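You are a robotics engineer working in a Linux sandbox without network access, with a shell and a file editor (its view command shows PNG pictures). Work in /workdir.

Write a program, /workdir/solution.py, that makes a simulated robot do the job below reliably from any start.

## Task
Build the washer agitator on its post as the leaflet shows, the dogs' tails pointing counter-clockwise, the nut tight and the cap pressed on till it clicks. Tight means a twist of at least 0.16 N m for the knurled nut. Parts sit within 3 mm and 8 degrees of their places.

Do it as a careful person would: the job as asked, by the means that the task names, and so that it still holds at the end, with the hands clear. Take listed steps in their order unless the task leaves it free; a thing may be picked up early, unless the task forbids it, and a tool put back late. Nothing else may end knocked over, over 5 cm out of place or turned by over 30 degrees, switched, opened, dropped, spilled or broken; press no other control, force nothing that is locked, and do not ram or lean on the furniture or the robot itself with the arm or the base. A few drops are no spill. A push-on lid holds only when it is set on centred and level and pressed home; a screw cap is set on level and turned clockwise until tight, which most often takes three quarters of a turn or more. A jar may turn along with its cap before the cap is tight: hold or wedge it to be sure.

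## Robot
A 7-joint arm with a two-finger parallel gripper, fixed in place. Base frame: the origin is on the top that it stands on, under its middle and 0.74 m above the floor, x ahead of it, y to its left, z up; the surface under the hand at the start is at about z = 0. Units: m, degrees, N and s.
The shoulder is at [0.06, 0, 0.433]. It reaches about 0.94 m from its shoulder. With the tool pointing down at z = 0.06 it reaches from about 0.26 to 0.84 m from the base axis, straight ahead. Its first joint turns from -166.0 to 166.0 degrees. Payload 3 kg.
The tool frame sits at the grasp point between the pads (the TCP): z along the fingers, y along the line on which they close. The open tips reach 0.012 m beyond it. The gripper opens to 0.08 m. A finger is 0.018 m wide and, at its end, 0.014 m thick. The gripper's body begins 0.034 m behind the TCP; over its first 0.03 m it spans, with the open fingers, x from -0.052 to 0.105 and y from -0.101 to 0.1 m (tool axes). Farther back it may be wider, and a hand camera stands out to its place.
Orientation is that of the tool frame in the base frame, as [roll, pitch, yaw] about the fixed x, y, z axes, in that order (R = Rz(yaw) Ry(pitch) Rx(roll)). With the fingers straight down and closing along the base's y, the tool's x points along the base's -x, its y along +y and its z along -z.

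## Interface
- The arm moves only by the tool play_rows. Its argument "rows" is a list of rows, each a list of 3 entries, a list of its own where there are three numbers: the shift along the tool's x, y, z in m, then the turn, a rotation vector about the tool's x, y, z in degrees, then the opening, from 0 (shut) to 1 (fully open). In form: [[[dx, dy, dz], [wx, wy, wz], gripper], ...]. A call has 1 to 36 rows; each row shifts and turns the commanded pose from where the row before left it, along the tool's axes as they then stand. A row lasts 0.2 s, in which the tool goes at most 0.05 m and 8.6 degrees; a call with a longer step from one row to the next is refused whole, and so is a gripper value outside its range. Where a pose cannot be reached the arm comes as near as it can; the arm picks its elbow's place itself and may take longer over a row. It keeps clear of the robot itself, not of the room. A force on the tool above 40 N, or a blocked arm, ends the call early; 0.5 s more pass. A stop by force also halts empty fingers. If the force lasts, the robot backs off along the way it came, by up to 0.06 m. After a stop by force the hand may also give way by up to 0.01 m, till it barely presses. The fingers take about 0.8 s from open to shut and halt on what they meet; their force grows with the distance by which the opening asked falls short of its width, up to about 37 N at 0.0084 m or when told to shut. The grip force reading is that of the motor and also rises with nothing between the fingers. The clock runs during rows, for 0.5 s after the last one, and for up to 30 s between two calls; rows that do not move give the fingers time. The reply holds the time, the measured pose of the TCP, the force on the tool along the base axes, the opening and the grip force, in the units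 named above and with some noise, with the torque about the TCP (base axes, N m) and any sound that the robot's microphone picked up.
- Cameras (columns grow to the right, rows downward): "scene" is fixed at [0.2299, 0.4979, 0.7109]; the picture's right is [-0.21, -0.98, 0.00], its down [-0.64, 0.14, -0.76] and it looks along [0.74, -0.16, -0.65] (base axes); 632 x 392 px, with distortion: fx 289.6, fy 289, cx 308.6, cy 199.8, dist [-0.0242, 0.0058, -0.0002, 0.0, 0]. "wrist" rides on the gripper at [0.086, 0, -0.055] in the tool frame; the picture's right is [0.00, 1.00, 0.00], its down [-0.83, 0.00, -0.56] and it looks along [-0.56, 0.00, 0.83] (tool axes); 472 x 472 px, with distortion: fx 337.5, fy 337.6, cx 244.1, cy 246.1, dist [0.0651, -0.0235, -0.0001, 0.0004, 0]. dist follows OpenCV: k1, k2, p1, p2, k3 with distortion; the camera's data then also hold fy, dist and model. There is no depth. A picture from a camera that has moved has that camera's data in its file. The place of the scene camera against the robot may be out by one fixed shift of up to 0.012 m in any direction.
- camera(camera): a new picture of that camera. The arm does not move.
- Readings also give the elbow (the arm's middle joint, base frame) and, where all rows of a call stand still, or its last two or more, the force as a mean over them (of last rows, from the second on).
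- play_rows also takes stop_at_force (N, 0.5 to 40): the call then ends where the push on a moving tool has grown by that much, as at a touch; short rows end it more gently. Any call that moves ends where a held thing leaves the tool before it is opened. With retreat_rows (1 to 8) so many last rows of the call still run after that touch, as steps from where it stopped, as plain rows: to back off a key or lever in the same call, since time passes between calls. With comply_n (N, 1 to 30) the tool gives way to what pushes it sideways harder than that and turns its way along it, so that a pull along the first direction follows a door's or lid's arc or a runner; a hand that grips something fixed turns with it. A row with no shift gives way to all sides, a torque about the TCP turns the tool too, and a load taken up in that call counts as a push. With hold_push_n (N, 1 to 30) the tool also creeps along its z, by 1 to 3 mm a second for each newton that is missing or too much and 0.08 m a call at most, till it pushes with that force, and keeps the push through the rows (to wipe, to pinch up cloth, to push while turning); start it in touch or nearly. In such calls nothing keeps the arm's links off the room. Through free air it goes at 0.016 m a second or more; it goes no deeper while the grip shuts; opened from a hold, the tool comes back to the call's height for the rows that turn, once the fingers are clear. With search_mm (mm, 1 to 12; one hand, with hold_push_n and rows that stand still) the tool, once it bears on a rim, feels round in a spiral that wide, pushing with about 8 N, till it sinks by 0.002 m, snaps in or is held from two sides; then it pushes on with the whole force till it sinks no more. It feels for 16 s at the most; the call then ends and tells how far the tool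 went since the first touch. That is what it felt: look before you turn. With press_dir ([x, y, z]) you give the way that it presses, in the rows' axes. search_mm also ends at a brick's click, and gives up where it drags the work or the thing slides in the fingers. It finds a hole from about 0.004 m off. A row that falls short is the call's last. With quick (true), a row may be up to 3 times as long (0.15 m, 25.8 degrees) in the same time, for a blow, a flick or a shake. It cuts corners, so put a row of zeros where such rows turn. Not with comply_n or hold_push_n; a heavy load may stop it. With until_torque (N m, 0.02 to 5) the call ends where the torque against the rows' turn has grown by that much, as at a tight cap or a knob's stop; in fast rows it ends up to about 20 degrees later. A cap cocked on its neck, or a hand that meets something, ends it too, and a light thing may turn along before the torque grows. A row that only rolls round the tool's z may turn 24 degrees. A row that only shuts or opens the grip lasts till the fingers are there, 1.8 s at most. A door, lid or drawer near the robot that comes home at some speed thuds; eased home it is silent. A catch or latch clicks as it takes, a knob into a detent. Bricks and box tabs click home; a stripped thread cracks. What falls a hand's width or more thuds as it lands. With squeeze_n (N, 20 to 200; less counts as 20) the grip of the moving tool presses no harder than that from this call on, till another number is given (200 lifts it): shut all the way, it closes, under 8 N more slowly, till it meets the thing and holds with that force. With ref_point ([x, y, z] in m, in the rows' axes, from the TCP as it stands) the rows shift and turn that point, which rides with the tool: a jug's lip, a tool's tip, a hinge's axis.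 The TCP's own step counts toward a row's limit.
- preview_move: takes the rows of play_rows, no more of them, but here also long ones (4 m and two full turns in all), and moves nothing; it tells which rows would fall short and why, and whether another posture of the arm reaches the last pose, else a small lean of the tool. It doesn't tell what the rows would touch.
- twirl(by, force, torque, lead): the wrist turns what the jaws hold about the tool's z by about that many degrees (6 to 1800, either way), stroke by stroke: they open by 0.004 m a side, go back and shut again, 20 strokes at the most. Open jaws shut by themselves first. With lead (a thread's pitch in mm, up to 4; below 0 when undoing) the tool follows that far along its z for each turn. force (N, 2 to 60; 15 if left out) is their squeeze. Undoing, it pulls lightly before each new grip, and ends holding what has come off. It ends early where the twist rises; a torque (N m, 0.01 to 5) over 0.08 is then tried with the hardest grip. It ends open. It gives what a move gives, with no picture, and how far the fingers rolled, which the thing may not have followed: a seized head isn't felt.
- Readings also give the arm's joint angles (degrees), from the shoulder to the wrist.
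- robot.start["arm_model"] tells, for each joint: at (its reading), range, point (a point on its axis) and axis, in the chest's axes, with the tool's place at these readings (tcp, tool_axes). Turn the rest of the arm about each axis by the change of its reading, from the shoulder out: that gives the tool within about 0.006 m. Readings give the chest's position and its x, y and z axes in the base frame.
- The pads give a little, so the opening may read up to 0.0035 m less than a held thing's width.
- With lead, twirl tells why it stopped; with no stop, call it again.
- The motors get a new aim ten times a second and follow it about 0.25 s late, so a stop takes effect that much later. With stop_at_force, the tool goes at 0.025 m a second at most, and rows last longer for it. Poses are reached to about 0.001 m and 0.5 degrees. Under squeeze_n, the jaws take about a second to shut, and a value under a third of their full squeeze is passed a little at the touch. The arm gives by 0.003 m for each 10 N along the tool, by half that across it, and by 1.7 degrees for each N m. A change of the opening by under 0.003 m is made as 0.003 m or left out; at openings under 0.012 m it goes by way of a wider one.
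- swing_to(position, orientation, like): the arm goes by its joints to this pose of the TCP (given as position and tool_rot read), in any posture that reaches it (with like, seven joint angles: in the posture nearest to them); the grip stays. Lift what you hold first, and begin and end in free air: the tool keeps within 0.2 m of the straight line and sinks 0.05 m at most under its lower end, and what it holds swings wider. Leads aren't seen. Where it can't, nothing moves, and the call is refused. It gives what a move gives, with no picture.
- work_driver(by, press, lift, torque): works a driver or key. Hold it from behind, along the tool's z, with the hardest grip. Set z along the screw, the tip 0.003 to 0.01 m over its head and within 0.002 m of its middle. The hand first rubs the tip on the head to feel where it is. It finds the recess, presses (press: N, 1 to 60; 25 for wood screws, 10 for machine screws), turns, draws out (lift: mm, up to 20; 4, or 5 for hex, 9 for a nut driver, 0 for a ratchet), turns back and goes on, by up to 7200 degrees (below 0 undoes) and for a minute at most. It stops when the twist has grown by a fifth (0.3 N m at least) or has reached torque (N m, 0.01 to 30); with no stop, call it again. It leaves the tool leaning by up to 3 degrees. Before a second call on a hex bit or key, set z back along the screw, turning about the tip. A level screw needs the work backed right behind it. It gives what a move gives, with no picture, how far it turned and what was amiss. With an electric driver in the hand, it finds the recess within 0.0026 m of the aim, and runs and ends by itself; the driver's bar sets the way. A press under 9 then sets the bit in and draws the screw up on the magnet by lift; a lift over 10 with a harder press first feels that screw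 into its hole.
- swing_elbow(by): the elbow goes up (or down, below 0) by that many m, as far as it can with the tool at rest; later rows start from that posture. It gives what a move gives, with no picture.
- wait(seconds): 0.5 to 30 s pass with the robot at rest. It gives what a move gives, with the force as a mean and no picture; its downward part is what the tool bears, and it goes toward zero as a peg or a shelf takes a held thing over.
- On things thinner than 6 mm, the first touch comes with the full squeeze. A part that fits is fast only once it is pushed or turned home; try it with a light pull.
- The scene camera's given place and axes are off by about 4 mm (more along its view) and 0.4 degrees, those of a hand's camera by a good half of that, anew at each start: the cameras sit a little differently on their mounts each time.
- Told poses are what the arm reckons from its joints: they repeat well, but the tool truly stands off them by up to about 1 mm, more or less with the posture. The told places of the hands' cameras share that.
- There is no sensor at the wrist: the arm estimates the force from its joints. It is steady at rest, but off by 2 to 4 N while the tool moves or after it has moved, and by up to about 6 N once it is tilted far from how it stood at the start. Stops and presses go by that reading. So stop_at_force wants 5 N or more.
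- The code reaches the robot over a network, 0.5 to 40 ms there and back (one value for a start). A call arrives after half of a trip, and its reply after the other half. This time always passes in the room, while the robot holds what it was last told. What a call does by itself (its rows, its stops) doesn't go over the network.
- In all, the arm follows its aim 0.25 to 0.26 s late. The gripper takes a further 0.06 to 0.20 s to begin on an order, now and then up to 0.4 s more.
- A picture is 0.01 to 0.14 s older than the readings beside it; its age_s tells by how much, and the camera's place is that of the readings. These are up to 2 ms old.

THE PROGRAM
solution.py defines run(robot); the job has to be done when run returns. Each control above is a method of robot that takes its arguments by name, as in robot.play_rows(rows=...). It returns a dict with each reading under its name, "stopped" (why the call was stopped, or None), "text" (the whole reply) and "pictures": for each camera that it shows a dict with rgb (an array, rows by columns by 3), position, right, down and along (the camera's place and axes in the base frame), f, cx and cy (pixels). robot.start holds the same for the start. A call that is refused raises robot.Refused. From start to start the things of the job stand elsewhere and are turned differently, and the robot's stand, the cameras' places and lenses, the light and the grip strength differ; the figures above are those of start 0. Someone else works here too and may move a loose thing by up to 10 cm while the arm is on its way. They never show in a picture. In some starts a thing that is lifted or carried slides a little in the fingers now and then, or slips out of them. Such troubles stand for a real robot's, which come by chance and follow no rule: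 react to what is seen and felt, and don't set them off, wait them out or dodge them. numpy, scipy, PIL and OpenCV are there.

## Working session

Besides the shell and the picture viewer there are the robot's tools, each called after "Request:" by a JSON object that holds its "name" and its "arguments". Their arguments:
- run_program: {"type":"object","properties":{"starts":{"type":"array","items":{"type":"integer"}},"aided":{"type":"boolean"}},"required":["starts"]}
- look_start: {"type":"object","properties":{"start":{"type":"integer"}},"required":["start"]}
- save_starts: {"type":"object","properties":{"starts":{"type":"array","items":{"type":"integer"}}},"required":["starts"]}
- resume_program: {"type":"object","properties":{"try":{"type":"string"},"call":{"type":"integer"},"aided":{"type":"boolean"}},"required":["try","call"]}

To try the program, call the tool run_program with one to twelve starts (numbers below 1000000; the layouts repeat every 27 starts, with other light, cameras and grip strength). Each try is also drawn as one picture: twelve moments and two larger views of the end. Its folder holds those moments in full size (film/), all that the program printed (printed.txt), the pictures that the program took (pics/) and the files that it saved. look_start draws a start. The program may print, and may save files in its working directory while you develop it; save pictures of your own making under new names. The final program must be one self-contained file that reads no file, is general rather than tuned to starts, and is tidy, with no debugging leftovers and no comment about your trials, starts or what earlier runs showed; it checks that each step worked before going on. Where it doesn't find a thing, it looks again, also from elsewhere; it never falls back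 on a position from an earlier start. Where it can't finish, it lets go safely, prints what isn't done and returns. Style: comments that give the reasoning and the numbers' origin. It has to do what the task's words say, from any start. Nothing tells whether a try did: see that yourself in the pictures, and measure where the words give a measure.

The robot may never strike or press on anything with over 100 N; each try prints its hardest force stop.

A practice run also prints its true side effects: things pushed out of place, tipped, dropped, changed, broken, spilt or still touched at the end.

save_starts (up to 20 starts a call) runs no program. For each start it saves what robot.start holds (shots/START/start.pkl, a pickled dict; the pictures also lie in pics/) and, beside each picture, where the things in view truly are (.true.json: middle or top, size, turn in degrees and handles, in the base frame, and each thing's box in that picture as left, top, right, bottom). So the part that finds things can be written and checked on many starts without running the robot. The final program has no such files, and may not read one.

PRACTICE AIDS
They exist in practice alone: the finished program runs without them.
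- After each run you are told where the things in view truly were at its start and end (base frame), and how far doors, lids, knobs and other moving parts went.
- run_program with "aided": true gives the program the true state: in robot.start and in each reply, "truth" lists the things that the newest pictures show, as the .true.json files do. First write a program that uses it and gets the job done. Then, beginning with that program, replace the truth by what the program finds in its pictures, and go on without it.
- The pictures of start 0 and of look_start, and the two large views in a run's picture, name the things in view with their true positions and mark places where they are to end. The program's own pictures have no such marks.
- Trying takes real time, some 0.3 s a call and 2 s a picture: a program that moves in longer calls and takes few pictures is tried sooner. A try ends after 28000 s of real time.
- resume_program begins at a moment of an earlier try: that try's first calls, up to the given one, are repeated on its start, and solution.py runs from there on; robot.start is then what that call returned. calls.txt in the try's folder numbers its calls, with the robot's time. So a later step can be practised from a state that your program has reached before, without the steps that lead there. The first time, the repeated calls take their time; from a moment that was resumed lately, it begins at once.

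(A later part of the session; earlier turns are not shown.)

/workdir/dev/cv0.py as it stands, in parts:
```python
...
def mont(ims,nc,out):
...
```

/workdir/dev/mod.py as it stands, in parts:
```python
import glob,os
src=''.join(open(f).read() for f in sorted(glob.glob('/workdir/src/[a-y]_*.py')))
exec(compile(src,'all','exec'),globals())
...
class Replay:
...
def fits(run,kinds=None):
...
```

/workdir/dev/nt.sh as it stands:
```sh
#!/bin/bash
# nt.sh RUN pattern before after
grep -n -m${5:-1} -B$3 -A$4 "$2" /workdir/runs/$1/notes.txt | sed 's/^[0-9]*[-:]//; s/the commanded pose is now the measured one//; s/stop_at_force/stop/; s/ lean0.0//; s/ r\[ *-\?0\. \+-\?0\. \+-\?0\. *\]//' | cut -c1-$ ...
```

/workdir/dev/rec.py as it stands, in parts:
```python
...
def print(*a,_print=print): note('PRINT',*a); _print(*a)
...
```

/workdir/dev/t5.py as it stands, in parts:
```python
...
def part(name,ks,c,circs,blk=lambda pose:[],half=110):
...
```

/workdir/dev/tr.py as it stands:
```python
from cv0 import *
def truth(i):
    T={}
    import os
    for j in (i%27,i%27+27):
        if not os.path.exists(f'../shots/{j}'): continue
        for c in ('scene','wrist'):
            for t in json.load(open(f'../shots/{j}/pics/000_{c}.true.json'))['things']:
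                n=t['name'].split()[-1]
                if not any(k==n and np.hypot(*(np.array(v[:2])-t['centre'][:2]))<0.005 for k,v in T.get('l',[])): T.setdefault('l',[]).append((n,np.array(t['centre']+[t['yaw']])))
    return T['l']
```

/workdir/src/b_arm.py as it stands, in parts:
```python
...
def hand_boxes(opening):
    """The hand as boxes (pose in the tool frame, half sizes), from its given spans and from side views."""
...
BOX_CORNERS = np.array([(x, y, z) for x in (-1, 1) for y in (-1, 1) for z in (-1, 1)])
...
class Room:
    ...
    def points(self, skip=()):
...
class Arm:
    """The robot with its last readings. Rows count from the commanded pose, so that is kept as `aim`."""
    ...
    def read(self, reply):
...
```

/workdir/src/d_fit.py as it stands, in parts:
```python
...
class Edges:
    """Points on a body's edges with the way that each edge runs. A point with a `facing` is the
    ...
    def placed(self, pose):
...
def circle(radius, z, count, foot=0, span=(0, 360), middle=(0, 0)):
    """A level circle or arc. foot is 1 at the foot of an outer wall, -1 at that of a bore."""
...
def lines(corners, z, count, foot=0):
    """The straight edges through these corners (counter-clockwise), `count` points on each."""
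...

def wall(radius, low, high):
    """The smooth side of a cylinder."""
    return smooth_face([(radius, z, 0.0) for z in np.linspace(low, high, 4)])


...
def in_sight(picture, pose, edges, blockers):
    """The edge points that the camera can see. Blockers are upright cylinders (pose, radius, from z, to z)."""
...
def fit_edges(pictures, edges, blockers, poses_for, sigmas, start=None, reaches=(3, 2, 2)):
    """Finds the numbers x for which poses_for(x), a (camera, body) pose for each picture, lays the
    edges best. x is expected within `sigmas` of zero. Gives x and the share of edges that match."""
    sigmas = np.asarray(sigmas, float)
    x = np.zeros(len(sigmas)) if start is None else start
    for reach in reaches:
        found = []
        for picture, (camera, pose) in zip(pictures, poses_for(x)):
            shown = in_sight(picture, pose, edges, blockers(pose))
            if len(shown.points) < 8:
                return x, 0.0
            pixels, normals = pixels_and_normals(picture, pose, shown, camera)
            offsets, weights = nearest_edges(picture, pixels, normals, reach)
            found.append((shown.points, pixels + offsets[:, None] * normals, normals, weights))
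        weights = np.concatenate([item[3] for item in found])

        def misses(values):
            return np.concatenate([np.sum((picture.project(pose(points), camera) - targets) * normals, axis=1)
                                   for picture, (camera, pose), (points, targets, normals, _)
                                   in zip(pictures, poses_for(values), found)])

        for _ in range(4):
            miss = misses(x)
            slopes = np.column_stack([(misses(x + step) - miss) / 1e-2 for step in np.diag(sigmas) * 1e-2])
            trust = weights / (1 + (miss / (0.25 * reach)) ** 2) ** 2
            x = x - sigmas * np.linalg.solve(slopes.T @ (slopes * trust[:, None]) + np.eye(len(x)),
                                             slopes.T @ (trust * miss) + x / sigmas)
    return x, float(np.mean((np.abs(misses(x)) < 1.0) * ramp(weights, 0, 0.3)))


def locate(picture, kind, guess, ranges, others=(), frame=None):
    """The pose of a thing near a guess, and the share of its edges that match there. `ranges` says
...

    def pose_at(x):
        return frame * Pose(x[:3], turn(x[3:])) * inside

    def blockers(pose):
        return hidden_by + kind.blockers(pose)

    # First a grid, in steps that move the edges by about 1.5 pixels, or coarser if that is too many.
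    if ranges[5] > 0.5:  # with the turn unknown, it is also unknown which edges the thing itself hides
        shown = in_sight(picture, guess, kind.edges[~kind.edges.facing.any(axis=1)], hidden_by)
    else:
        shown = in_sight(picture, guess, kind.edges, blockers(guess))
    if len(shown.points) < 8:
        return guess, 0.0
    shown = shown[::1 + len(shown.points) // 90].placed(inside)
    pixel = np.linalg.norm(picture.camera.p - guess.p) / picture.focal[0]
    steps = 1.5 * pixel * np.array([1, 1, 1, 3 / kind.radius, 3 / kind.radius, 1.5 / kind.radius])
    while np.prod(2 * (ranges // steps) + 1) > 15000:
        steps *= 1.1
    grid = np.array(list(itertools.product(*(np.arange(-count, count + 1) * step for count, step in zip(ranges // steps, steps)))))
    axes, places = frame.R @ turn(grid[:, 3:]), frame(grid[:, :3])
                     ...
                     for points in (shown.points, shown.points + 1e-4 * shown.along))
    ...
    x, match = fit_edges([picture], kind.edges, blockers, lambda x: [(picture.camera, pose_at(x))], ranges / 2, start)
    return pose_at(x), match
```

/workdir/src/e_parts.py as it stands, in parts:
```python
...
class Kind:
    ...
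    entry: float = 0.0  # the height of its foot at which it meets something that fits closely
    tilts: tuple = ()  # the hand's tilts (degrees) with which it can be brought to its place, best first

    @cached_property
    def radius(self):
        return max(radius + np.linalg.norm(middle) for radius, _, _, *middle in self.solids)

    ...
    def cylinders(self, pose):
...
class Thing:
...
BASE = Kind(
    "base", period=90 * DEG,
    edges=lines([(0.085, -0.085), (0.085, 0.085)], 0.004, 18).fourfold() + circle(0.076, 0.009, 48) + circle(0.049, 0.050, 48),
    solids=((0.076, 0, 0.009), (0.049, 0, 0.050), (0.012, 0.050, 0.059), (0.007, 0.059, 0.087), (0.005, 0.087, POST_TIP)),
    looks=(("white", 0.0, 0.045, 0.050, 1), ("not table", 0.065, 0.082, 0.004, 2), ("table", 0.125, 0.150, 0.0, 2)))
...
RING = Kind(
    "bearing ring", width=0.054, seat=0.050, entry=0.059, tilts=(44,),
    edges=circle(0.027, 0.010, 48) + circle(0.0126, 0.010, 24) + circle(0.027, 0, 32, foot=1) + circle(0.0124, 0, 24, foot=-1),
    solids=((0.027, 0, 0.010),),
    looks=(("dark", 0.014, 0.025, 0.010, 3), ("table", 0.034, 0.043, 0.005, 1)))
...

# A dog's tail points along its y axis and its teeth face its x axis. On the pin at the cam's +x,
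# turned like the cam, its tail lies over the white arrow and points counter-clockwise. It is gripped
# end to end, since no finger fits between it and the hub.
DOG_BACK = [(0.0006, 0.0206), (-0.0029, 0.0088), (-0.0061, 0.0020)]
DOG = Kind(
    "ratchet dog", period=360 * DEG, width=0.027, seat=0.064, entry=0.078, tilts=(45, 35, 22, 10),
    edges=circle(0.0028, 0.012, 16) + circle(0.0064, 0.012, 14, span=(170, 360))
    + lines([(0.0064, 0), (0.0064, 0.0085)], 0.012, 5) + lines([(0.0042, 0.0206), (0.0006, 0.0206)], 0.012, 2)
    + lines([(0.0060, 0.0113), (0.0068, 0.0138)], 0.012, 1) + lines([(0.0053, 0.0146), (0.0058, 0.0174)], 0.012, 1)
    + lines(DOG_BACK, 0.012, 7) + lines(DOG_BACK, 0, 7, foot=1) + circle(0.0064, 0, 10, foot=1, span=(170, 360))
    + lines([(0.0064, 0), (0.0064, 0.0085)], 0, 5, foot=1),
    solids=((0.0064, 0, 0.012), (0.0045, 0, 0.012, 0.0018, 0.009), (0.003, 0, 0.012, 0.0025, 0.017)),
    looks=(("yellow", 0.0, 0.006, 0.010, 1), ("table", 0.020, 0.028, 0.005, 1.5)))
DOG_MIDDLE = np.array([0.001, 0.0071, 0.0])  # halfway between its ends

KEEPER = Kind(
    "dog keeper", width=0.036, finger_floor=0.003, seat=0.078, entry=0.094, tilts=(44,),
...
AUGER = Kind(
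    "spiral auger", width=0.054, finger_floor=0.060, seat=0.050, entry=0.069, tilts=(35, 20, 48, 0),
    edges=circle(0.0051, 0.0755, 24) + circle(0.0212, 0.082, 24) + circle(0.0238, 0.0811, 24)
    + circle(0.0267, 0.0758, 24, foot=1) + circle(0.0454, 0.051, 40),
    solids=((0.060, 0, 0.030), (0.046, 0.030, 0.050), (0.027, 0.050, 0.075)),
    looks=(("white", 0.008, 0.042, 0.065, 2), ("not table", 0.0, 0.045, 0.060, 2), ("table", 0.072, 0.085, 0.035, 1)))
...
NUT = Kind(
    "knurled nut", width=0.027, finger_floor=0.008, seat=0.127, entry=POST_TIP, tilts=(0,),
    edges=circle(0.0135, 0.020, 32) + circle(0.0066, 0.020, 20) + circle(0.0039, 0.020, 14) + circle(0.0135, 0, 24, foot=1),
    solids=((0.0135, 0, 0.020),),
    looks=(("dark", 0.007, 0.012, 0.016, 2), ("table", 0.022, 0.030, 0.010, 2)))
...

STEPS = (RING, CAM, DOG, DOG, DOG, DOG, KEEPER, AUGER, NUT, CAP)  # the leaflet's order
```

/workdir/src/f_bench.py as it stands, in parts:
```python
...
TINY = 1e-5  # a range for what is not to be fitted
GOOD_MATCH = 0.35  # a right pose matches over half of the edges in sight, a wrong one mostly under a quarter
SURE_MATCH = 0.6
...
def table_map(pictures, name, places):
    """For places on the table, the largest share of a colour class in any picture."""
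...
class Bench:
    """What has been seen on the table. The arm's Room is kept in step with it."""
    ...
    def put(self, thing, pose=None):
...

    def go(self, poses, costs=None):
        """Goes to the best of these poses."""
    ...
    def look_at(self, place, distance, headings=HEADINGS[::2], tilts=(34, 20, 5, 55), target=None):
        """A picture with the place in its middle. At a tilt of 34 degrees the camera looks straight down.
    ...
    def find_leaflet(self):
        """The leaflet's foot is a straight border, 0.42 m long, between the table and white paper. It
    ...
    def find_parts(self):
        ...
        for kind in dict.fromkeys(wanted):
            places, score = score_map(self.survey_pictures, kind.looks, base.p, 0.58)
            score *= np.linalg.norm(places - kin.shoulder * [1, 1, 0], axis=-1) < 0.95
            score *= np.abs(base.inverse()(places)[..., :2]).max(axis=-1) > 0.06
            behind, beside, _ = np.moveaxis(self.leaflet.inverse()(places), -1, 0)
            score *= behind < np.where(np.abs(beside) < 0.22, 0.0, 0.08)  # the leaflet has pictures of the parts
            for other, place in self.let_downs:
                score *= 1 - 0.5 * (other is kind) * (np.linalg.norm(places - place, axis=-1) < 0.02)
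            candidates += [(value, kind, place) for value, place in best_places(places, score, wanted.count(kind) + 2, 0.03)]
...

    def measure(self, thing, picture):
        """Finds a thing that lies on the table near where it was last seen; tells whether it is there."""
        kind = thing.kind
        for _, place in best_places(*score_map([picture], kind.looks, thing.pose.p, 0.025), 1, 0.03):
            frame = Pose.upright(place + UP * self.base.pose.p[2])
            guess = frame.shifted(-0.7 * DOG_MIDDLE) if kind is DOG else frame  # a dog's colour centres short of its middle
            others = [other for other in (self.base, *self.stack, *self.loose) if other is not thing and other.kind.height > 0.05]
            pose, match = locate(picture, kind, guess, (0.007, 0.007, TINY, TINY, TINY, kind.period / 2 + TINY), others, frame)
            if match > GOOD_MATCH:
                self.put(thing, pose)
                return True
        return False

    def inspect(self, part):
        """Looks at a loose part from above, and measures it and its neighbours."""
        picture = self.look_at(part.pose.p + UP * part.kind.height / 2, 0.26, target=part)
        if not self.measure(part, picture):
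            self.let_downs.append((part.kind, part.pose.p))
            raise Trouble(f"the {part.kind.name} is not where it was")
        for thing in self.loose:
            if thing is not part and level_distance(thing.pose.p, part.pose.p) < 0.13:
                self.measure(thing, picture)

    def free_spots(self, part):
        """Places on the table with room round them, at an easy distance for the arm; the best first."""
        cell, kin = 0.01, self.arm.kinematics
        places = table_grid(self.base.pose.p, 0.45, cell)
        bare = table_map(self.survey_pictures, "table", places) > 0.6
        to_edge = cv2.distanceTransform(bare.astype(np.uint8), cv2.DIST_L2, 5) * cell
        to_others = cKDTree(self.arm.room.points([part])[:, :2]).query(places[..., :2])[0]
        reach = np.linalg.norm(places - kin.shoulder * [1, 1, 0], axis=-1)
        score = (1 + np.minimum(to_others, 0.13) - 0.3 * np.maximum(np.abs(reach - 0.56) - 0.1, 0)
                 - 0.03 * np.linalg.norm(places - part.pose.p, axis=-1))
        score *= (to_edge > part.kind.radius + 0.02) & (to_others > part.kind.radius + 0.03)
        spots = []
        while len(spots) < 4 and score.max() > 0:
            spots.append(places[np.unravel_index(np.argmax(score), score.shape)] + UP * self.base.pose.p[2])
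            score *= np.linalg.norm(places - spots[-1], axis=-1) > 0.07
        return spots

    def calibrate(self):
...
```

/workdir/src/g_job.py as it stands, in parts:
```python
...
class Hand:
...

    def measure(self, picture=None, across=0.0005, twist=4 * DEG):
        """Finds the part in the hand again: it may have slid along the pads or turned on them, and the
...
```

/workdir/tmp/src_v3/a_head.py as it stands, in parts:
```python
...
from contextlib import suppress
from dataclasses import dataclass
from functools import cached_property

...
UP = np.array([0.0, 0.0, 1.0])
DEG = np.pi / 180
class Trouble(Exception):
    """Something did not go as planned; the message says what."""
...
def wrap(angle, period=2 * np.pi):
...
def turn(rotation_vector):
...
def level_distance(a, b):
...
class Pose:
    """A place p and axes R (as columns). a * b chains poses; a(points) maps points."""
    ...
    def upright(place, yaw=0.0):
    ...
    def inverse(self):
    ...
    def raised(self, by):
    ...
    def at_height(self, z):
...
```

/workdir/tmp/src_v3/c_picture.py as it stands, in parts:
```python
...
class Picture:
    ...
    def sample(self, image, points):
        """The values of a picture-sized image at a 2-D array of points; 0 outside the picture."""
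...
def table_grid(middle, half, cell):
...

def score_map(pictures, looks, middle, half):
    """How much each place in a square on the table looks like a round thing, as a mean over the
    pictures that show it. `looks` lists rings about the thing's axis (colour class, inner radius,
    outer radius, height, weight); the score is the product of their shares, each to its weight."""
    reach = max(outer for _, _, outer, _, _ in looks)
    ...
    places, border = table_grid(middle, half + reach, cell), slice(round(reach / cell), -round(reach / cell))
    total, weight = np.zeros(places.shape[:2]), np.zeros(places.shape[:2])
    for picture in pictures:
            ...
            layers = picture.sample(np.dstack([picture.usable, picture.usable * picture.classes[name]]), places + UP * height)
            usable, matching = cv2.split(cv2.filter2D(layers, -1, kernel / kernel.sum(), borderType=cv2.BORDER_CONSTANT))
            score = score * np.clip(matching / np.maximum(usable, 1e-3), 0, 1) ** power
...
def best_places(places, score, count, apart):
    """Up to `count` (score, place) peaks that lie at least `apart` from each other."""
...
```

View /workdir/tmp/m.png

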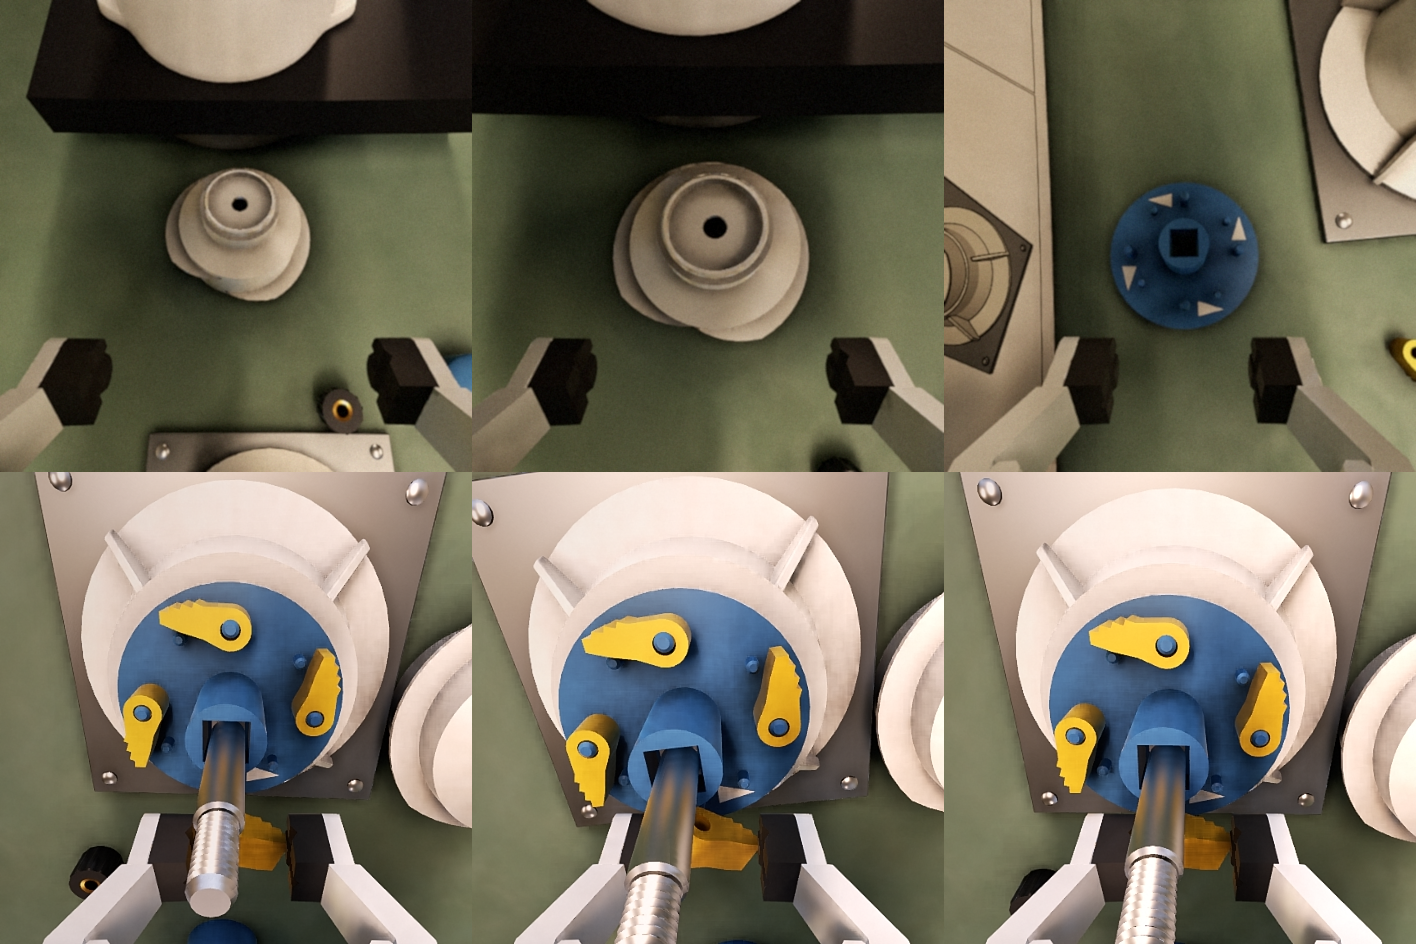

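```bash
cd /workdir/dev; python3 - <<'E'
import pickle
L=pickle.load(open('../runs/025_start7/log.pkl','rb'))
for k in (168,177,179,181,310,319,321,323):
    for kk in range(k,k+3):
        n,kw,r=L[kk]
        if n=='camera':
            print(kk,[(t['centre'],t['yaw'],t['tilt']) for t in r['truth'] if t['name']=='ratchet dog' and abs(t['centre'][2]-0.07)>0.002]); break
print(L[313][2]['text'][-300:]); print(L[312][2]['position'],L[312][0])
E
cat > t17.py <<'E'
from mod import *
import sys
for d in sorted(glob.glob('/workdir/runs/02[15]_*')):
    r=Replay(os.path.basename(d)); arm=Arm(r); b=Bench(arm)
    pics=r.pics()[:6]; b.survey_pictures=[p for k,p in pics]
    T=[t for n,kw,x in r.log if isinstance(x,dict) for t in x.get('truth',[]) if t['name']=='leaflet']
    F=pickle.load(open(d+'/fits.pkl','rb')); bp=max([f for f in F[:3]],key=lambda f:f['match'])
    b.base=Thing(BASE,Pose(*bp['pose']).at_height(0)); b.find_leaflet()
    t=T[0]; c=b.leaflet.inverse()(t['centre'])
    print(os.path.basename(d),t['size'],t['tilt'],'centre in frame',(c*1000).round(),'dyaw',round(wrap(t['yaw']*DEG-b.leaflet.yaw+np.pi/2)/DEG,1))
E
python3 t17.py
```

```text
168 [([0.861, -0.079, 0.048], 36.0, 0)]
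178 [([0.865, -0.068, 0.006], 90.0, 90)]
180 [([0.865, -0.068, 0.006], 90.0, 90)]
182 [([0.865, -0.068, 0.006], 90.0, 90)]
310 [([0.461, -0.025, 0.089], -75.0, 91)]
320 [([0.601, 0.156, 0.006], 31.0, 0)]
322 [([0.601, 0.156, 0.006], 31.0, 0)]
324 [([0.601, 0.156, 0.006], 31.0, 0)]
 28.8
joint angles: [15.4, 24.8, 2.0, 119.1, -5.9, 34.3, -128.9]
elbow: [0.2589, 0.058, 0.6851]
chest position: [0.0001, 0.0001, 0.433]
chest axes: [[1.0, 0.0001, 0.0], [-0.0001, 1.0, 0.0], [0.0, 0.0, 1.0]]
heard: thud
stopped: the held thing left the tool; the commanded pose is now the measured one
[0.4622, -0.0252, 0.2199] swing_to
021_start2 [0.42, 0.193, 0.265] 0 centre in frame [ 95. -11. 133.] dyaw 0.8
021_start3 [0.42, 0.193, 0.265] 0 centre in frame [ 97.  -3. 133.] dyaw 0.3
021_start4 [0.42, 0.193, 0.265] 0 centre in frame [-842.  130.  133.] dyaw -80.1
021_start5 [0.42, 0.193, 0.265] 0 centre in frame [ 92.   8. 133.] dyaw 0.3
021_start6 [0.42, 0.193, 0.265] 0 centre in frame [ 94.  -1. 133.] dyaw 0.1
021_start7 [0.42, 0.193, 0.265] 0 centre in frame [ 97.  -6. 133.] dyaw 0.3
025_start12 [0.42, 0.193, 0.265] 0 centre in frame [-885.  119.  133.] dyaw -87.0
025_start13 [0.42, 0.193, 0.265] 0 centre in frame [ 93.  -0. 133.] dyaw 1.2
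025_start2 [0.42, 0.193, 0.265] 0 centre in frame [ 95. -10. 133.] dyaw 1.0
025_start3 [0.42, 0.193, 0.265] 0 centre in frame [ 99.  -2. 133.] dyaw 0.3
025_start5 [0.42, 0.193, 0.265] 0 centre in frame [ 92.   8. 133.] dyaw 0.2
025_start7 [0.42, 0.193, 0.265] 0 centre in frame [ 97.  -5. 133.] dyaw 0.5
```

```bash
cd /workdir/dev; cat > t18.py <<'E'
from mod import *
ims=[]
for run in ('025_start12','021_start4'):
    r=Replay(run); pics=[p for k,p in r.pics()[:6]]
    F=pickle.load(open(r.dir+'/fits.pkl','rb')); bp=max([f for f in F[:3]],key=lambda f:f['match']); print(bp['pose'][0],bp['match'])
    places=table_grid(bp['pose'][0],0.9,0.004)
    w=np.array([p.sample(p.usable,places) for p in pics]); rgb=np.array([p.sample(p.rgb,places) for p in pics])
    ims.append((np.sum(rgb*w[...,None],0)/(w.sum(0)[...,None]+1e-3)).astype(np.uint8))
    ims.append((np.dstack([table_map(pics,n,places) for n in ('white','table','dark')])*255).astype(np.uint8))
mont(ims,4,'/workdir/tmp/m.png')
E
python3 t18.py
```

```text
[ 0.4414  0.0317 -0.0007] 0.7642215511298773
[0.5392 0.0277 0.0003] 0.7982994527603838
```

View /workdir/tmp/m.png

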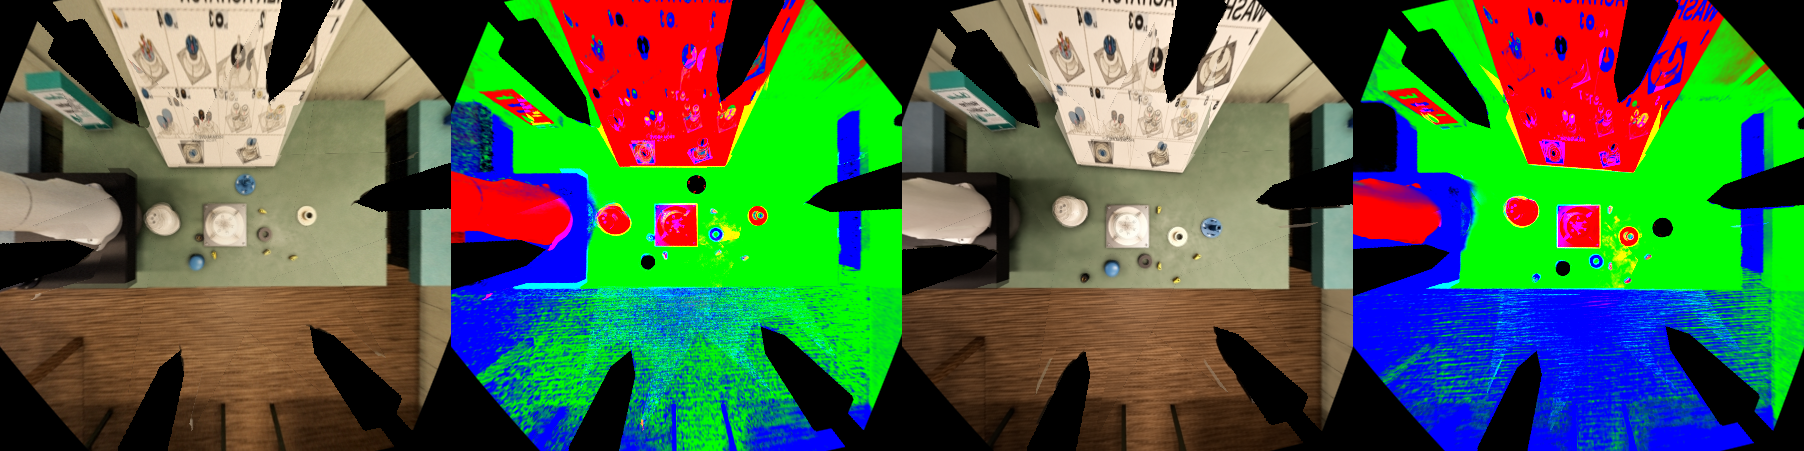

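```bash
cd /workdir/dev; sed -i "s/t=T\[0\];/t=min(T,key=lambda t:level_distance(t['centre'],b.base.pose.p));/; s/02\[15\]_\*/02[15]_start[41]*/" t17.py; python3 t17.py; cat > t19.py <<'E'
from mod import *
r=Replay('025_start12'); arm=Arm(r)
for k in (53,54):
    arm.read(r.log[k][2])
    T=[t for n,kw,x in r.log if isinstance(x,dict) for t in x.get('truth',[]) if t['name']=='leaflet'][-1]; print(T)
    f=Pose.upright(T['centre'],T['yaw']*DEG+np.pi/2)
    c=np.vstack([fr(BOX_CORNERS*h) for fr,h in hand_boxes(0.04)[:5]])
    q=f.inverse()(arm.pose(c))+[0.0965,0,0.133]
    n=np.array([-0.265,0,0.193]);n/=np.linalg.norm(n)
    print((q@n).reshape(5,8).min(1), r.log[k][2]['ft_torque'],r.log[k][2]['wrist_force'])
E
python3 t19.py; cd ..; dev/nt.sh 025_start12 'recover ratchet cam' 0 26 1 130 | grep -v swing
```

```text
021_start4 [0.42, 0.193, 0.265] 0 centre in frame [-842.  130.  133.] dyaw -80.1
025_start12 [0.42, 0.193, 0.265] 0 centre in frame [-885.  119.  133.] dyaw -87.0
025_start13 [0.42, 0.193, 0.265] 0 centre in frame [ 93.  -0. 133.] dyaw 1.2
{'name': 'leaflet', 'centre': [0.423, -0.331, 0.133], 'size': [0.42, 0.193, 0.265], 'yaw': 174.0, 'tilt': 0, 'foot_top_z': [0.0, 0.265]}
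[0.0509 0.112  0.1084 0.1683 0.1685] [-0.02, -0.09, 0.25] [-2.4, 2.9, -2.2]
{'name': 'leaflet', 'centre': [0.423, -0.331, 0.133], 'size': [0.42, 0.193, 0.265], 'yaw': 174.0, 'tilt': 0, 'foot_top_z': [0.0, 0.265]}
[0.0398 0.1009 0.0974 0.1573 0.1574] [-0.24, -0.01, 0.14] [-2.3, 4.1, -2.1]
recover ratchet cam
  #55 play_ 8  t78.4 p[580.4 -136.3 92.5] F[-2.3, 3.5, -2.1] o40.6 g0.1  
  #56 play_ 1  t79.5 p[580.4 -136.3 92.5] F[-2.3, 3.6, -2.1] o79.6 g0.2  
  #57 play_ 1  t80.3 p[580.4 -136.3 92.5] F[-2.3, 3.5, -2.1] o79.6 g0.0  
survey_again ratchet cam
  parts cap[330 173]  dog[398 150] eper[767 -4]  cam[522 -131] uger[226 12]  dog[707 162]  dog[589 -22]  dog[606 138]  nut[371 -38
inspect ratchet cam
 L18 #72 et cam m0.83 p[522.3 -131.4 0.8] yaw-5.4 d[0.0 0.1 0.0] r[ 0.  -0.  -5.4]
 L19 #72 et dog m0.72 p[583.6 -24.4 0.8] yaw-55.7 d[-10.9 0.2 -0.0] r[  0.    0.  -55.7]
  grip cost 0.3 heading 100 tilt 44
pick ratchet cam 
  #73 play_ 1  t107.4 p[556.6 -114.3 181.5] F[-2.1, 2.9, -1.4] o40.6 g0.1  
 L20 #75 et cam m0.93 p[522.6 -131.2 0.8] yaw-4.6 d[0.3 0.2 0.0] r[ 0.  -0.   0.9]
  #76 play_ 6  t111.3 p[527.5 -156.6 59.7] F[-0.9, -0.1, -2.1] o40.6 g0.0  
  #77 play_ 10 {'stop': 8} t113.8 p[523.2 -132.4 34.8] F[-1.0, 0.0, -0.3] o40.6 g0.0  
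 L21 #78 et cam m0.90 p[522.8 -131.2 0.8] yaw-4.6 d[0.2 0.0 0.0]
  #79 play_ 1  t115.1 p[523.2 -132.6 35.0] F[-0.8, 0.4, -0.6] o21.8 g36.5  
  #80 play_ 7  t117.0 p[528.1 -160.6 75.4] F[-1.4, 2.1, -3.5] o21.8 g36.1  
```

```bash
cd /workdir/dev; cat > t20.py <<'E'
from mod import *
for run in ('025_start12','021_start4','025_start13','025_start7','025_start2'):
    r=Replay(run); pics=[p for k,p in r.pics()[:6]]
    F=pickle.load(open(r.dir+'/fits.pkl','rb')); bp=max([f for f in F[:3]],key=lambda f:f['match']); base=Pose(*bp['pose']).at_height(0); cell=0.005
    for side in range(4):
        best=[]
        for skew in np.arange(-15,16,3)*DEG:
            frame = Pose.upright(base.p, base.yaw + side * 90 * DEG + skew)
            places = frame(table_grid((0.45, 0), 0.45, cell))
            white, table = (table_map(pics, name, places) for name in ("white", "table"))
            paper, front = (cv2.blur(image, (5, round(0.42 / cell))) for image in (white * (1 - table), table))
            score = np.roll(paper, -3, axis=1) * np.roll(front, 3, axis=1)
            score[:, :round(0.12 / cell)] = 0
            top = np.unravel_index(np.argmax(score), score.shape)
            best.append((round(float(score[top]),2),round(skew/DEG),frame.inverse()(places[top]).round(3).tolist()))
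        print(run,round(wrap(base.yaw+side*90*DEG)/DEG),max(best))
E
python3 t20.py
```

```text
025_start12 0 (1.0, -3, [0.89, -0.45, 0.0])
025_start12 90 (0.3, -3, [0.89, 0.075, 0.0])
025_start12 180 (0.77, 15, [0.9, 0.45, 0.0])
025_start12 -90 (0.92, 0, [0.235, -0.015, 0.0])
021_start4 0 (0.99, -3, [0.895, -0.45, 0.0])
021_start4 90 (0.09, 3, [0.89, -0.125, 0.0])
021_start4 -180 (0.75, 15, [0.895, 0.45, 0.0])
021_start4 -90 (0.9, 6, [0.23, -0.01, 0.0])
025_start13 0 (0.93, 12, [0.9, -0.45, 0.0])
025_start13 90 (0.38, -15, [0.9, 0.045, 0.0])
025_start13 180 (0.43, 12, [0.9, 0.44, 0.0])
025_start13 -90 (0.94, 9, [0.225, -0.12, 0.0])
025_start7 0 (0.66, 15, [0.89, -0.45, 0.0])
025_start7 90 (0.25, -9, [0.12, -0.45, 0.0])
025_start7 -180 (0.26, 15, [0.15, 0.19, 0.0])
025_start7 -90 (0.95, -6, [0.225, 0.1, 0.0])
025_start2 -45 (0.16, 15, [0.12, 0.305, 0.0])
025_start2 45 (0.46, 15, [0.9, 0.43, 0.0])
025_start2 135 (0.92, -3, [0.255, 0.065, 0.0])
025_start2 -135 (0.51, 15, [0.9, -0.45, 0.0])
```

```bash
cd /workdir; rm -rf tmp/src_v4; cp -r src tmp/src_v4; cat > dev/ed.py <<'E'
def sub(f,a,b):
    f='/workdir/src/'+f; s=open(f).read(); assert s.count(a)==1,(f,a,s.count(a)); open(f,'w').write(s.replace(a,b))
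def cut(f,a,b,new):
    f='/workdir/src/'+f; s=open(f).read(); i=s.index(a); j=s.index(b,i) if b else len(s); open(f,'w').write(s[:i]+new+s[j:])
A,B,C,D,P,F,G='a_head.py b_arm.py c_picture.py d_fit.py e_parts.py f_bench.py g_job.py'.split()
E
cd dev; python3 - <<'E'
from ed import *
sub(A,'from dataclasses import dataclass\n','from dataclasses import dataclass, replace\n')
sub(C,'''def score_map(pictures, looks, middle, half):
    """How much each place in a square on the table looks like a round thing, as a mean over the
    pictures that show it. `looks` lists rings about the thing's axis (colour class, inner radius,
    outer radius, height, weight); the score is the product of their shares, each to its weight."""''',
'''def score_map(pictures, looks, middle, half, ground=lambda places: 0.0):
    """How much each place in a square on the table looks like a round thing, as a mean over the
    pictures that show it. `looks` lists rings about the thing's axis (colour class, inner radius,
    outer radius, height, weight); the score is the product of their shares, each to its weight.
    `ground` gives the height of what a thing would lie on; where that is raised, it counts as table."""''')
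sub(C,'''    total, weight = np.zeros(''','''    places[..., 2] = ground(places)
    total, weight = np.zeros(''')
sub(C,'''            usable, matching = cv2.split(''','''            if name == "table":
                layers[places[..., 2] > 0.003] = 1
            usable, matching = cv2.split(''')
sub(D,'''def wall(radius, low, high):''','''def prism(outline, holes, height, rest):
    """The edges of a part with straight walls, from those at its foot, when it lies at the pose `rest`."""
    edges = []
    for z, face in ((0, -rest.R[:, 2]), (height, rest.R[:, 2])):
        rim, bores = (item.placed(rest * Pose.upright(UP * z)) for item in (outline, holes))
        if face[2] > 0.5:
            edges += [replace(rim, facing=0 * rim.facing), bores]
        elif face[2] < -0.5:
            edges += [rim]
        else:  # an upright face shows from its own side, but the upper part of its rim from all sides
            edges += [replace(rim, facing=(rim.facing[:, 2:] < 0.5) * face), replace(bores, facing=bores.facing + face)]
    return sum(edges[1:], edges[0])


def wall(radius, low, high):''')
cut(D,'''    if ranges[5] > 0.5:''','''    if len(shown.points) < 8:
        return guess''','''    shown = in_sight(picture, guess, kind.edges, blockers(guess))
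''')
sub(D,'''    return pose_at(x), match
''','''    # A few edges match anywhere, so a pose at which the others hide most of the thing counts for less.
    pose = pose_at(x)
    seen, unhidden = (len(in_sight(picture, pose, kind.edges, by).points) for by in (blockers(pose), kind.blockers(pose)))
    return pose, match * min(1.0, seen / (0.6 * unhidden + 1))
''')
sub(P,'''    tilts: tuple = ()  # the hand's tilts (degrees) with which it can be brought to its place, best first
''','''    tilts: tuple = ()  # the hand's tilts (degrees) with which it can be brought to its place, best first
    across: float = 0.0  # for a part that is not round: `width` is along its y axis, and this along its x axis
    middle: tuple = (0, 0, 0)  # halfway between its ends
    roll: int = 0  # for a part that has fallen over: the way (1 or -1) to turn it about its y axis
''')
cut(P,"# A dog's tail points","KEEPER = Kind(",'''# A dog's tail points along its y axis and its teeth face its x axis. On the pin at the cam's +x,
# turned like the cam, its tail lies over the white arrow and points counter-clockwise. It is gripped
# end to end, since no finger fits between it and the hub.
DOG_OUTLINE = (circle(0.0064, 0, 14, foot=1, span=(170, 360)) + lines([(0.0064, 0), (0.0064, 0.0085)], 0, 5, foot=1)
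               + lines([(0.0060, 0.0113), (0.0068, 0.0138)], 0, 1, foot=1) + lines([(0.0053, 0.0146), (0.0058, 0.0174)], 0, 1, foot=1)
               + lines([(0.0042, 0.0206), (0.0006, 0.0206)], 0, 2, foot=1)
               + lines([(0.0006, 0.0206), (-0.0029, 0.0088), (-0.0061, 0.0020)], 0, 7, foot=1))
DOG_BORE = circle(0.0028, 0, 16)
DOG = Kind(
    "ratchet dog", period=360 * DEG, width=0.027, across=0.0128, middle=(0.001, 0.0071, 0),
    seat=0.064, entry=0.078, tilts=(45, 35, 22, 10),
    edges=prism(DOG_OUTLINE, DOG_BORE, 0.012, Pose.upright([0, 0, 0])),
    solids=((0.0064, 0, 0.012), (0.0045, 0, 0.012, 0.0018, 0.009), (0.003, 0, 0.012, 0.0025, 0.017)),
    looks=(("yellow", 0.0, 0.006, 0.010, 1), ("table", 0.020, 0.028, 0.005, 1.5)))

''')
sub(P,'''STEPS = (RING,''','''def dog_on_side(way, droop):
    """A dog rolled about its length by a quarter turn; its tail then sinks to the table by `droop`."""
    rest = Pose(np.array([-0.006 * way, 0, 0.0064]), turn([0, way * 90 * DEG, 0]) @ turn(UP * droop))
    head = wall(0.0064, 0.002, 0.010)
    tip = Edges(np.array([(0.0024 - 0.0018 * way, 0.0206, z) for z in np.linspace(0.001, 0.011, 6)]), np.tile(UP, (6, 1)), np.zeros((6, 3)))
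    return replace(DOG, edges=prism(DOG_OUTLINE, DOG_BORE, 0.012, rest) + (head[head.points[:, 1] < 0] + tip).placed(rest),
                   solids=((0.005, 0, 0.012), (0.005, 0, 0.004, 0, 0.015)), middle=(0, 0.0071, 0), roll=-way)


# The small parts may land on any face after a fall. Both ends of the nut are alike.
NUT_ON_SIDE = Pose(np.array([-0.010, 0, 0.0135]), turn([0, 90 * DEG, 0]))
FALLEN = (
    dog_on_side(1, 2 * DEG), dog_on_side(-1, 20 * DEG),
    replace(DOG, edges=prism(DOG_OUTLINE, DOG_BORE, 0.012, Pose(UP * 0.012, turn([0, np.pi, 0]))),
            solids=((0.0064, 0, 0.012), (0.003, 0, 0.012, -0.0025, 0.017)), middle=(-0.001, 0.0071, 0), roll=-1),
    replace(NUT, edges=prism(circle(0.0135, 0, 32, foot=1), circle(0.0066, 0, 20), 0.020, NUT_ON_SIDE) + wall(0.0135, 0.002, 0.018).placed(NUT_ON_SIDE),
            solids=((0.010, 0, 0.026),), period=180 * DEG, across=0.020, finger_floor=0.003, roll=1))

STEPS = (RING,''')
sub(P,'''

def dog_on_side''','''


def dog_on_side''')
sub(F,'''            paper, front = (cv2.blur(image, (5, round(0.42 / cell))) for image in (white * (1 - table), table))
            score = np.roll(paper, -3, axis=1) * np.roll(front, 3, axis=1)
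            score[:, :round(0.12 / cell)] = 0  # the base's own plate
''','''            paper, front = (cv2.blur(image, (5, round(0.42 / cell)), borderType=cv2.BORDER_CONSTANT)
                            for image in (white * (1 - table), table))
            score = np.pad(paper[:, 6:] * front[:, :-6], ((0, 0), (3, 3)))
''')
sub(F,'''    def go(self''','''    def ground(self, places):
        """The height of what lies under these places: the table, the base's plate, or a wide face of the stack."""
        base = self.base.pose
        x, y, _ = np.moveaxis(base.inverse()(places), -1, 0)
        height = base.p[2] + 0.004 * (np.maximum(np.abs(x), np.abs(y)) < 0.085)
        for thing in (self.base, *self.stack):
            for frame, radius, _, top in thing.kind.cylinders(thing.pose):
                if radius > 0.02:
                    height = np.maximum(height, np.where(np.hypot(x, y) < radius, frame.p[2] + top, -1))
        return height

    def go(self''')
sub(F,'''            places, score = score_map(self.survey_pictures, kind.looks, base.p, 0.58)
            score *= np.linalg.norm(places - kin.shoulder * [1, 1, 0], axis=-1) < 0.95
            score *= np.abs(base.inverse()(places)[..., :2]).max(axis=-1) > 0.06
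''','''            places, score = score_map(self.survey_pictures, kind.looks, base.p, 0.58, self.ground)
            score *= np.linalg.norm(places - kin.shoulder * [1, 1, 0], axis=-1) < 0.95
            # Only a small part that has fallen can lie on the base, and only a dog's colour is not the base's own.
            score *= np.where(places[..., 2] > 0.003, {DOG: 0.8, NUT: 0.25}.get(kind, 0), 1)
            for dog in (thing for thing in self.stack if thing.kind is DOG):
                score *= np.linalg.norm(places - dog.pose(DOG.middle), axis=-1) > 0.014
''')
sub(F,'''                score *= 1 - 0.5 * (other is kind) *''','''                score *= 1 - 0.5 * (other.name == kind.name) *''')
cut(F,'''    def measure(self''','''    def free_spots''','''    def measure(self, thing, picture):
        """Finds a loose thing near where it was last seen, and how it lies. Gives the match, or 0."""
        others = [other for other in (self.base, *self.stack, *self.loose) if other is not thing and other.kind.height > 0.03]
        postures = [kind for kind in dict.fromkeys(STEPS + FALLEN) if kind.name == thing.kind.name]
        best = 0.0
        for _, place in best_places(*score_map([picture], thing.kind.looks, thing.pose.p, 0.025, self.ground), 1, 0.03):
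            frame = Pose.upright([*place[:2], self.ground(place)])
            for kind in postures:
                if best > 0.85:
                    break
                # Shade moves the colour's centre of a large part. A dog's lies short of its middle.
                spread, twist = (0.007, 25 * DEG) if kind.period else (0.025, TINY)
                for yaw in np.arange(0, kind.period + TINY - twist / 2, 45 * DEG):
                    guess = frame * Pose.upright([0, 0, 0], yaw) * Pose.upright(-0.7 * np.array(kind.middle))
                    pose, match = locate(picture, kind, guess, (spread, spread, TINY, TINY, TINY, twist), others, frame)
                    if match > max(best, GOOD_MATCH):
                        thing.kind, best = kind, match
                        self.put(thing, pose)
        return best

    def inspect(self, part):
        """Looks at a loose part from above, and measures it and its neighbours. How a part lies that has
        fallen over shows only from its side."""
        picture = self.look_at(part.pose.p + UP * part.kind.height / 2, 0.26, target=part)
        match = self.measure(part, picture)
        if match and part.kind.roll:
            headings = part.pose.yaw + np.radians([0, 180, 30, 150, -30, -150])
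            match = self.measure(part, self.look_at(part.pose(part.kind.middle), 0.2, headings, (0, 15, 34), part))
        if not match:
            self.let_downs.append((part.kind, part.pose.p))
            raise Trouble(f"the {part.kind.name} is not where it was")
        for thing in self.loose:
            if thing is not part and level_distance(thing.pose.p, part.pose.p) < 0.13:
                self.measure(thing, picture)

    def find_on_post(self, kind):
        """A part that has slipped out of the fingers may sit on the post, in its place or higher up.
        Its height is the one at which two pictures from opposite sides agree. Gives it, or None."""
        base, others = self.base.pose, [self.base, *self.stack]
        azimuth = self.arm.kinematics.azimuth(base.p)
        first, second = (self.look_at(base.p + UP * (kind.seat + 0.03), 0.22, azimuth + (side + np.array([0, -20, 20])) * DEG, (0, 10))
                         for side in (-90, 90))
        found, best = None, SURE_MATCH - 0.1
        for height in np.arange(kind.seat, kind.entry + 0.01, 0.003):
            pose, match = locate(first, kind, base.raised(height), (0.007, 0.007, TINY, TINY, TINY, kind.period / 2 + TINY), others)
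            pose, again = locate(second, kind, pose, (0.001, 0.001, 0.002, 6 * DEG, 6 * DEG, 3 * DEG if kind.period else TINY), others)
            colour = score_map([first, second], kind.looks[:1], pose.p, 0.002, lambda _: pose.p[2])[1].max()
            if min(match, again) > best and colour > 0.1:
                found, best = Thing(kind, pose), min(match, again)
        return found

''')
E
cat > t21.py <<'E'
from mod import *
import time,sys
# measure() on recorded inspect pictures
for run in sys.argv[1:]:
    r=Replay(run); arm=Arm(r); b=Bench(arm); FF=fits(run)
    bp=[f for f in FF if f['kind'] is BASE and f['who'] in('hover','line_up')][0]; b.base=Thing(BASE,bp['guess'])
    out=[]
    for f in FF:
        if f['who']=='measure' and f['ranges'][0]==0.007 and (f['kind'] in (DOG,NUT,AUGER)):
            t=Thing(f['kind'],Pose.upright(f['frame'].p)); t0=time.time(); m=b.measure(t,f['picture'])
            T=min([x for x in f['truth'] if x['name']==f['kind'].name] or [dict(centre=[9,9,0],tilt=0,yaw=0)],key=lambda x:level_distance(x['centre'],t.pose.p))
            err=level_distance(t.pose(t.kind.middle),T['centre'])*1000
            post=FALLEN.index(t.kind) if t.kind in FALLEN else '-'
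            if m<0.8 or post!='-' or T['tilt'] or err>3: print(run,f['i'],f['k'],f['kind'].name,f"old {f['match']:.2f} new {m:.2f} posture {post} err {err:.1f} tilt {T['tilt']} yaw {t.pose.yaw/DEG:.0f}/{T['yaw']} {time.time()-t0:.1f}s")
            out.append(m)
    print(run,len(out),np.median(out).round(2))
E
python3 t21.py 025_start7 025_start12 025_start2 025_start3 025_start5 025_start13
```

```text
025_start7 64 190 ratchet dog old 0.55 new 1.00 posture 0 err 1.4 tilt 90 yaw -0/90.0 0.4s
025_start7 71 208 ratchet dog old 0.57 new 1.00 posture 0 err 1.4 tilt 90 yaw 97/-173.0 0.4s
025_start7 80 246 ratchet dog old 0.59 new 1.00 posture 0 err 1.7 tilt 90 yaw 95/-175.0 0.4s
025_start7 97 293 ratchet dog old 0.60 new 1.00 posture 0 err 1.3 tilt 90 yaw 53/143.0 0.3s
025_start7 132 391 spiral auger old 0.89 new 0.89 posture - err 6.9 tilt 0 yaw -0/177.0 0.1s
025_start7 14 1.0
025_start12 5 23 ratchet dog old 0.56 new 0.57 posture 2 err 1.3 tilt 0 yaw 48/69.0 0.8s
025_start12 16 49 ratchet dog old 0.51 new 0.75 posture - err 1.5 tilt 0 yaw -45/-57.0 0.6s
025_start12 19 72 ratchet dog old 0.72 new 0.76 posture - err 0.3 tilt 0 yaw -56/-57.0 0.8s
025_start12 29 98 ratchet dog old 0.70 new 0.66 posture - err 1.2 tilt 0 yaw -6/-8.0 0.7s
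025_start12 35 115 ratchet dog old 0.66 new 0.77 posture - err 0.7 tilt 0 yaw 63/58.0 0.7s
025_start12 45 142 ratchet dog old 0.70 new 0.68 posture 0 err 1.6 tilt 0 yaw -75/-57.0 0.7s
025_start12 55 168 ratchet dog old 0.79 new 0.72 posture - err 0.2 tilt 0 yaw 72/69.0 0.7s
025_start12 56 168 ratchet dog old 0.71 new 0.66 posture 1 err 2.7 tilt 0 yaw -88/-109.0 0.8s
025_start12 86 248 spiral auger old 0.45 new 0.76 posture - err 4.9 tilt 0 yaw -0/-16.0 0.0s
025_start12 88 269 spiral auger old 0.40 new 0.77 posture - err 5.2 tilt 0 yaw 0/-16.0 0.0s
025_start12 90 290 spiral auger old 0.34 new 0.69 posture - err 5.1 tilt 0 yaw 0/-16.0 0.1s
025_start12 91 308 spiral auger old 0.20 new 0.66 posture - err 5.0 tilt 0 yaw -0/-16.0 0.1s
025_start12 92 326 spiral auger old 0.20 new 0.00 posture - err 502.2 tilt 0 yaw 0/-16.0 0.0s
025_start12 93 344 spiral auger old 0.10 new 0.00 posture - err 352.5 tilt 0 yaw 0/-16.0 0.0s
025_start12 94 362 spiral auger old 0.32 new 0.71 posture - err 5.0 tilt 0 yaw 0/-16.0 0.1s
025_start12 17 0.71
025_start2 85 234 spiral auger old 0.78 new 0.78 posture - err 5.5 tilt 0 yaw -0/-152.0 0.1s
025_start2 11 0.94
025_start3 4 27 ratchet dog old 0.65 new 0.65 posture - err 0.7 tilt 0 yaw -122/-123.0 0.9s
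025_start3 27 79 ratchet dog old 0.66 new 0.83 posture 0 err 2.4 tilt 0 yaw -141/-123.0 0.7s
025_start3 32 96 ratchet dog old 0.68 new 0.68 posture 0 err 2.0 tilt 0 yaw 11/30.0 0.7s
025_start3 42 124 ratchet dog old 0.75 new 0.78 posture 1 err 1.7 tilt 0 yaw 4/22.0 0.6s
025_start3 44 124 spiral auger old 0.74 new 0.74 posture - err 4.9 tilt 0 yaw 0/-19.0 0.0s
025_start3 50 141 ratchet dog old 0.77 new 0.77 posture - err 0.9 tilt 0 yaw 1/0.0 0.7s
025_start3 101 279 spiral auger old 0.88 new 0.88 posture - err 5.5 tilt 0 yaw -0/-19.0 0.0s
025_start3 16 0.83
025_start5 24 79 ratchet dog old 0.79 new 0.79 posture - err 1.7 tilt 0 yaw 48/46.0 0.7s
025_start5 47 135 ratchet dog old 0.72 new 0.77 posture - err 2.4 tilt 0 yaw -119/-120.0 0.7s
025_start5 58 162 ratchet dog old 0.77 new 0.74 posture - err 1.8 tilt 0 yaw 129/128.0 0.7s
025_start5 60 183 ratchet dog old 0.75 new 0.75 posture - err 1.9 tilt 0 yaw 128/126.0 0.6s
025_start5 81 235 spiral auger old 0.93 new 0.92 posture - err 6.2 tilt 0 yaw 0/-35.0 0.0s
025_start5 11 0.81
025_start13 4 25 ratchet dog old 0.70 new 0.67 posture - err 0.8 tilt 0 yaw 126/124.0 0.8s
025_start13 5 25 ratchet dog old 0.73 new 0.75 posture - err 0.7 tilt 0 yaw 39/37.0 0.9s
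025_start13 26 78 ratchet dog old 0.75 new 0.79 posture - err 1.8 tilt 0 yaw -62/-67.0 0.8s
025_start13 36 104 ratchet dog old 0.66 new 0.79 posture 0 err 2.5 tilt 0 yaw -145/-128.0 0.8s
025_start13 37 104 ratchet dog old 0.81 new 0.73 posture 2 err 0.3 tilt 0 yaw 105/124.0 0.9s
025_start13 58 157 ratchet dog old 0.81 new 0.77 posture - err 0.6 tilt 0 yaw 40/37.0 0.7s
025_start13 78 212 spiral auger old 0.94 new 0.95 posture - err 6.5 tilt 0 yaw 0/-78.0 0.0s
025_start13 9 0.79
```

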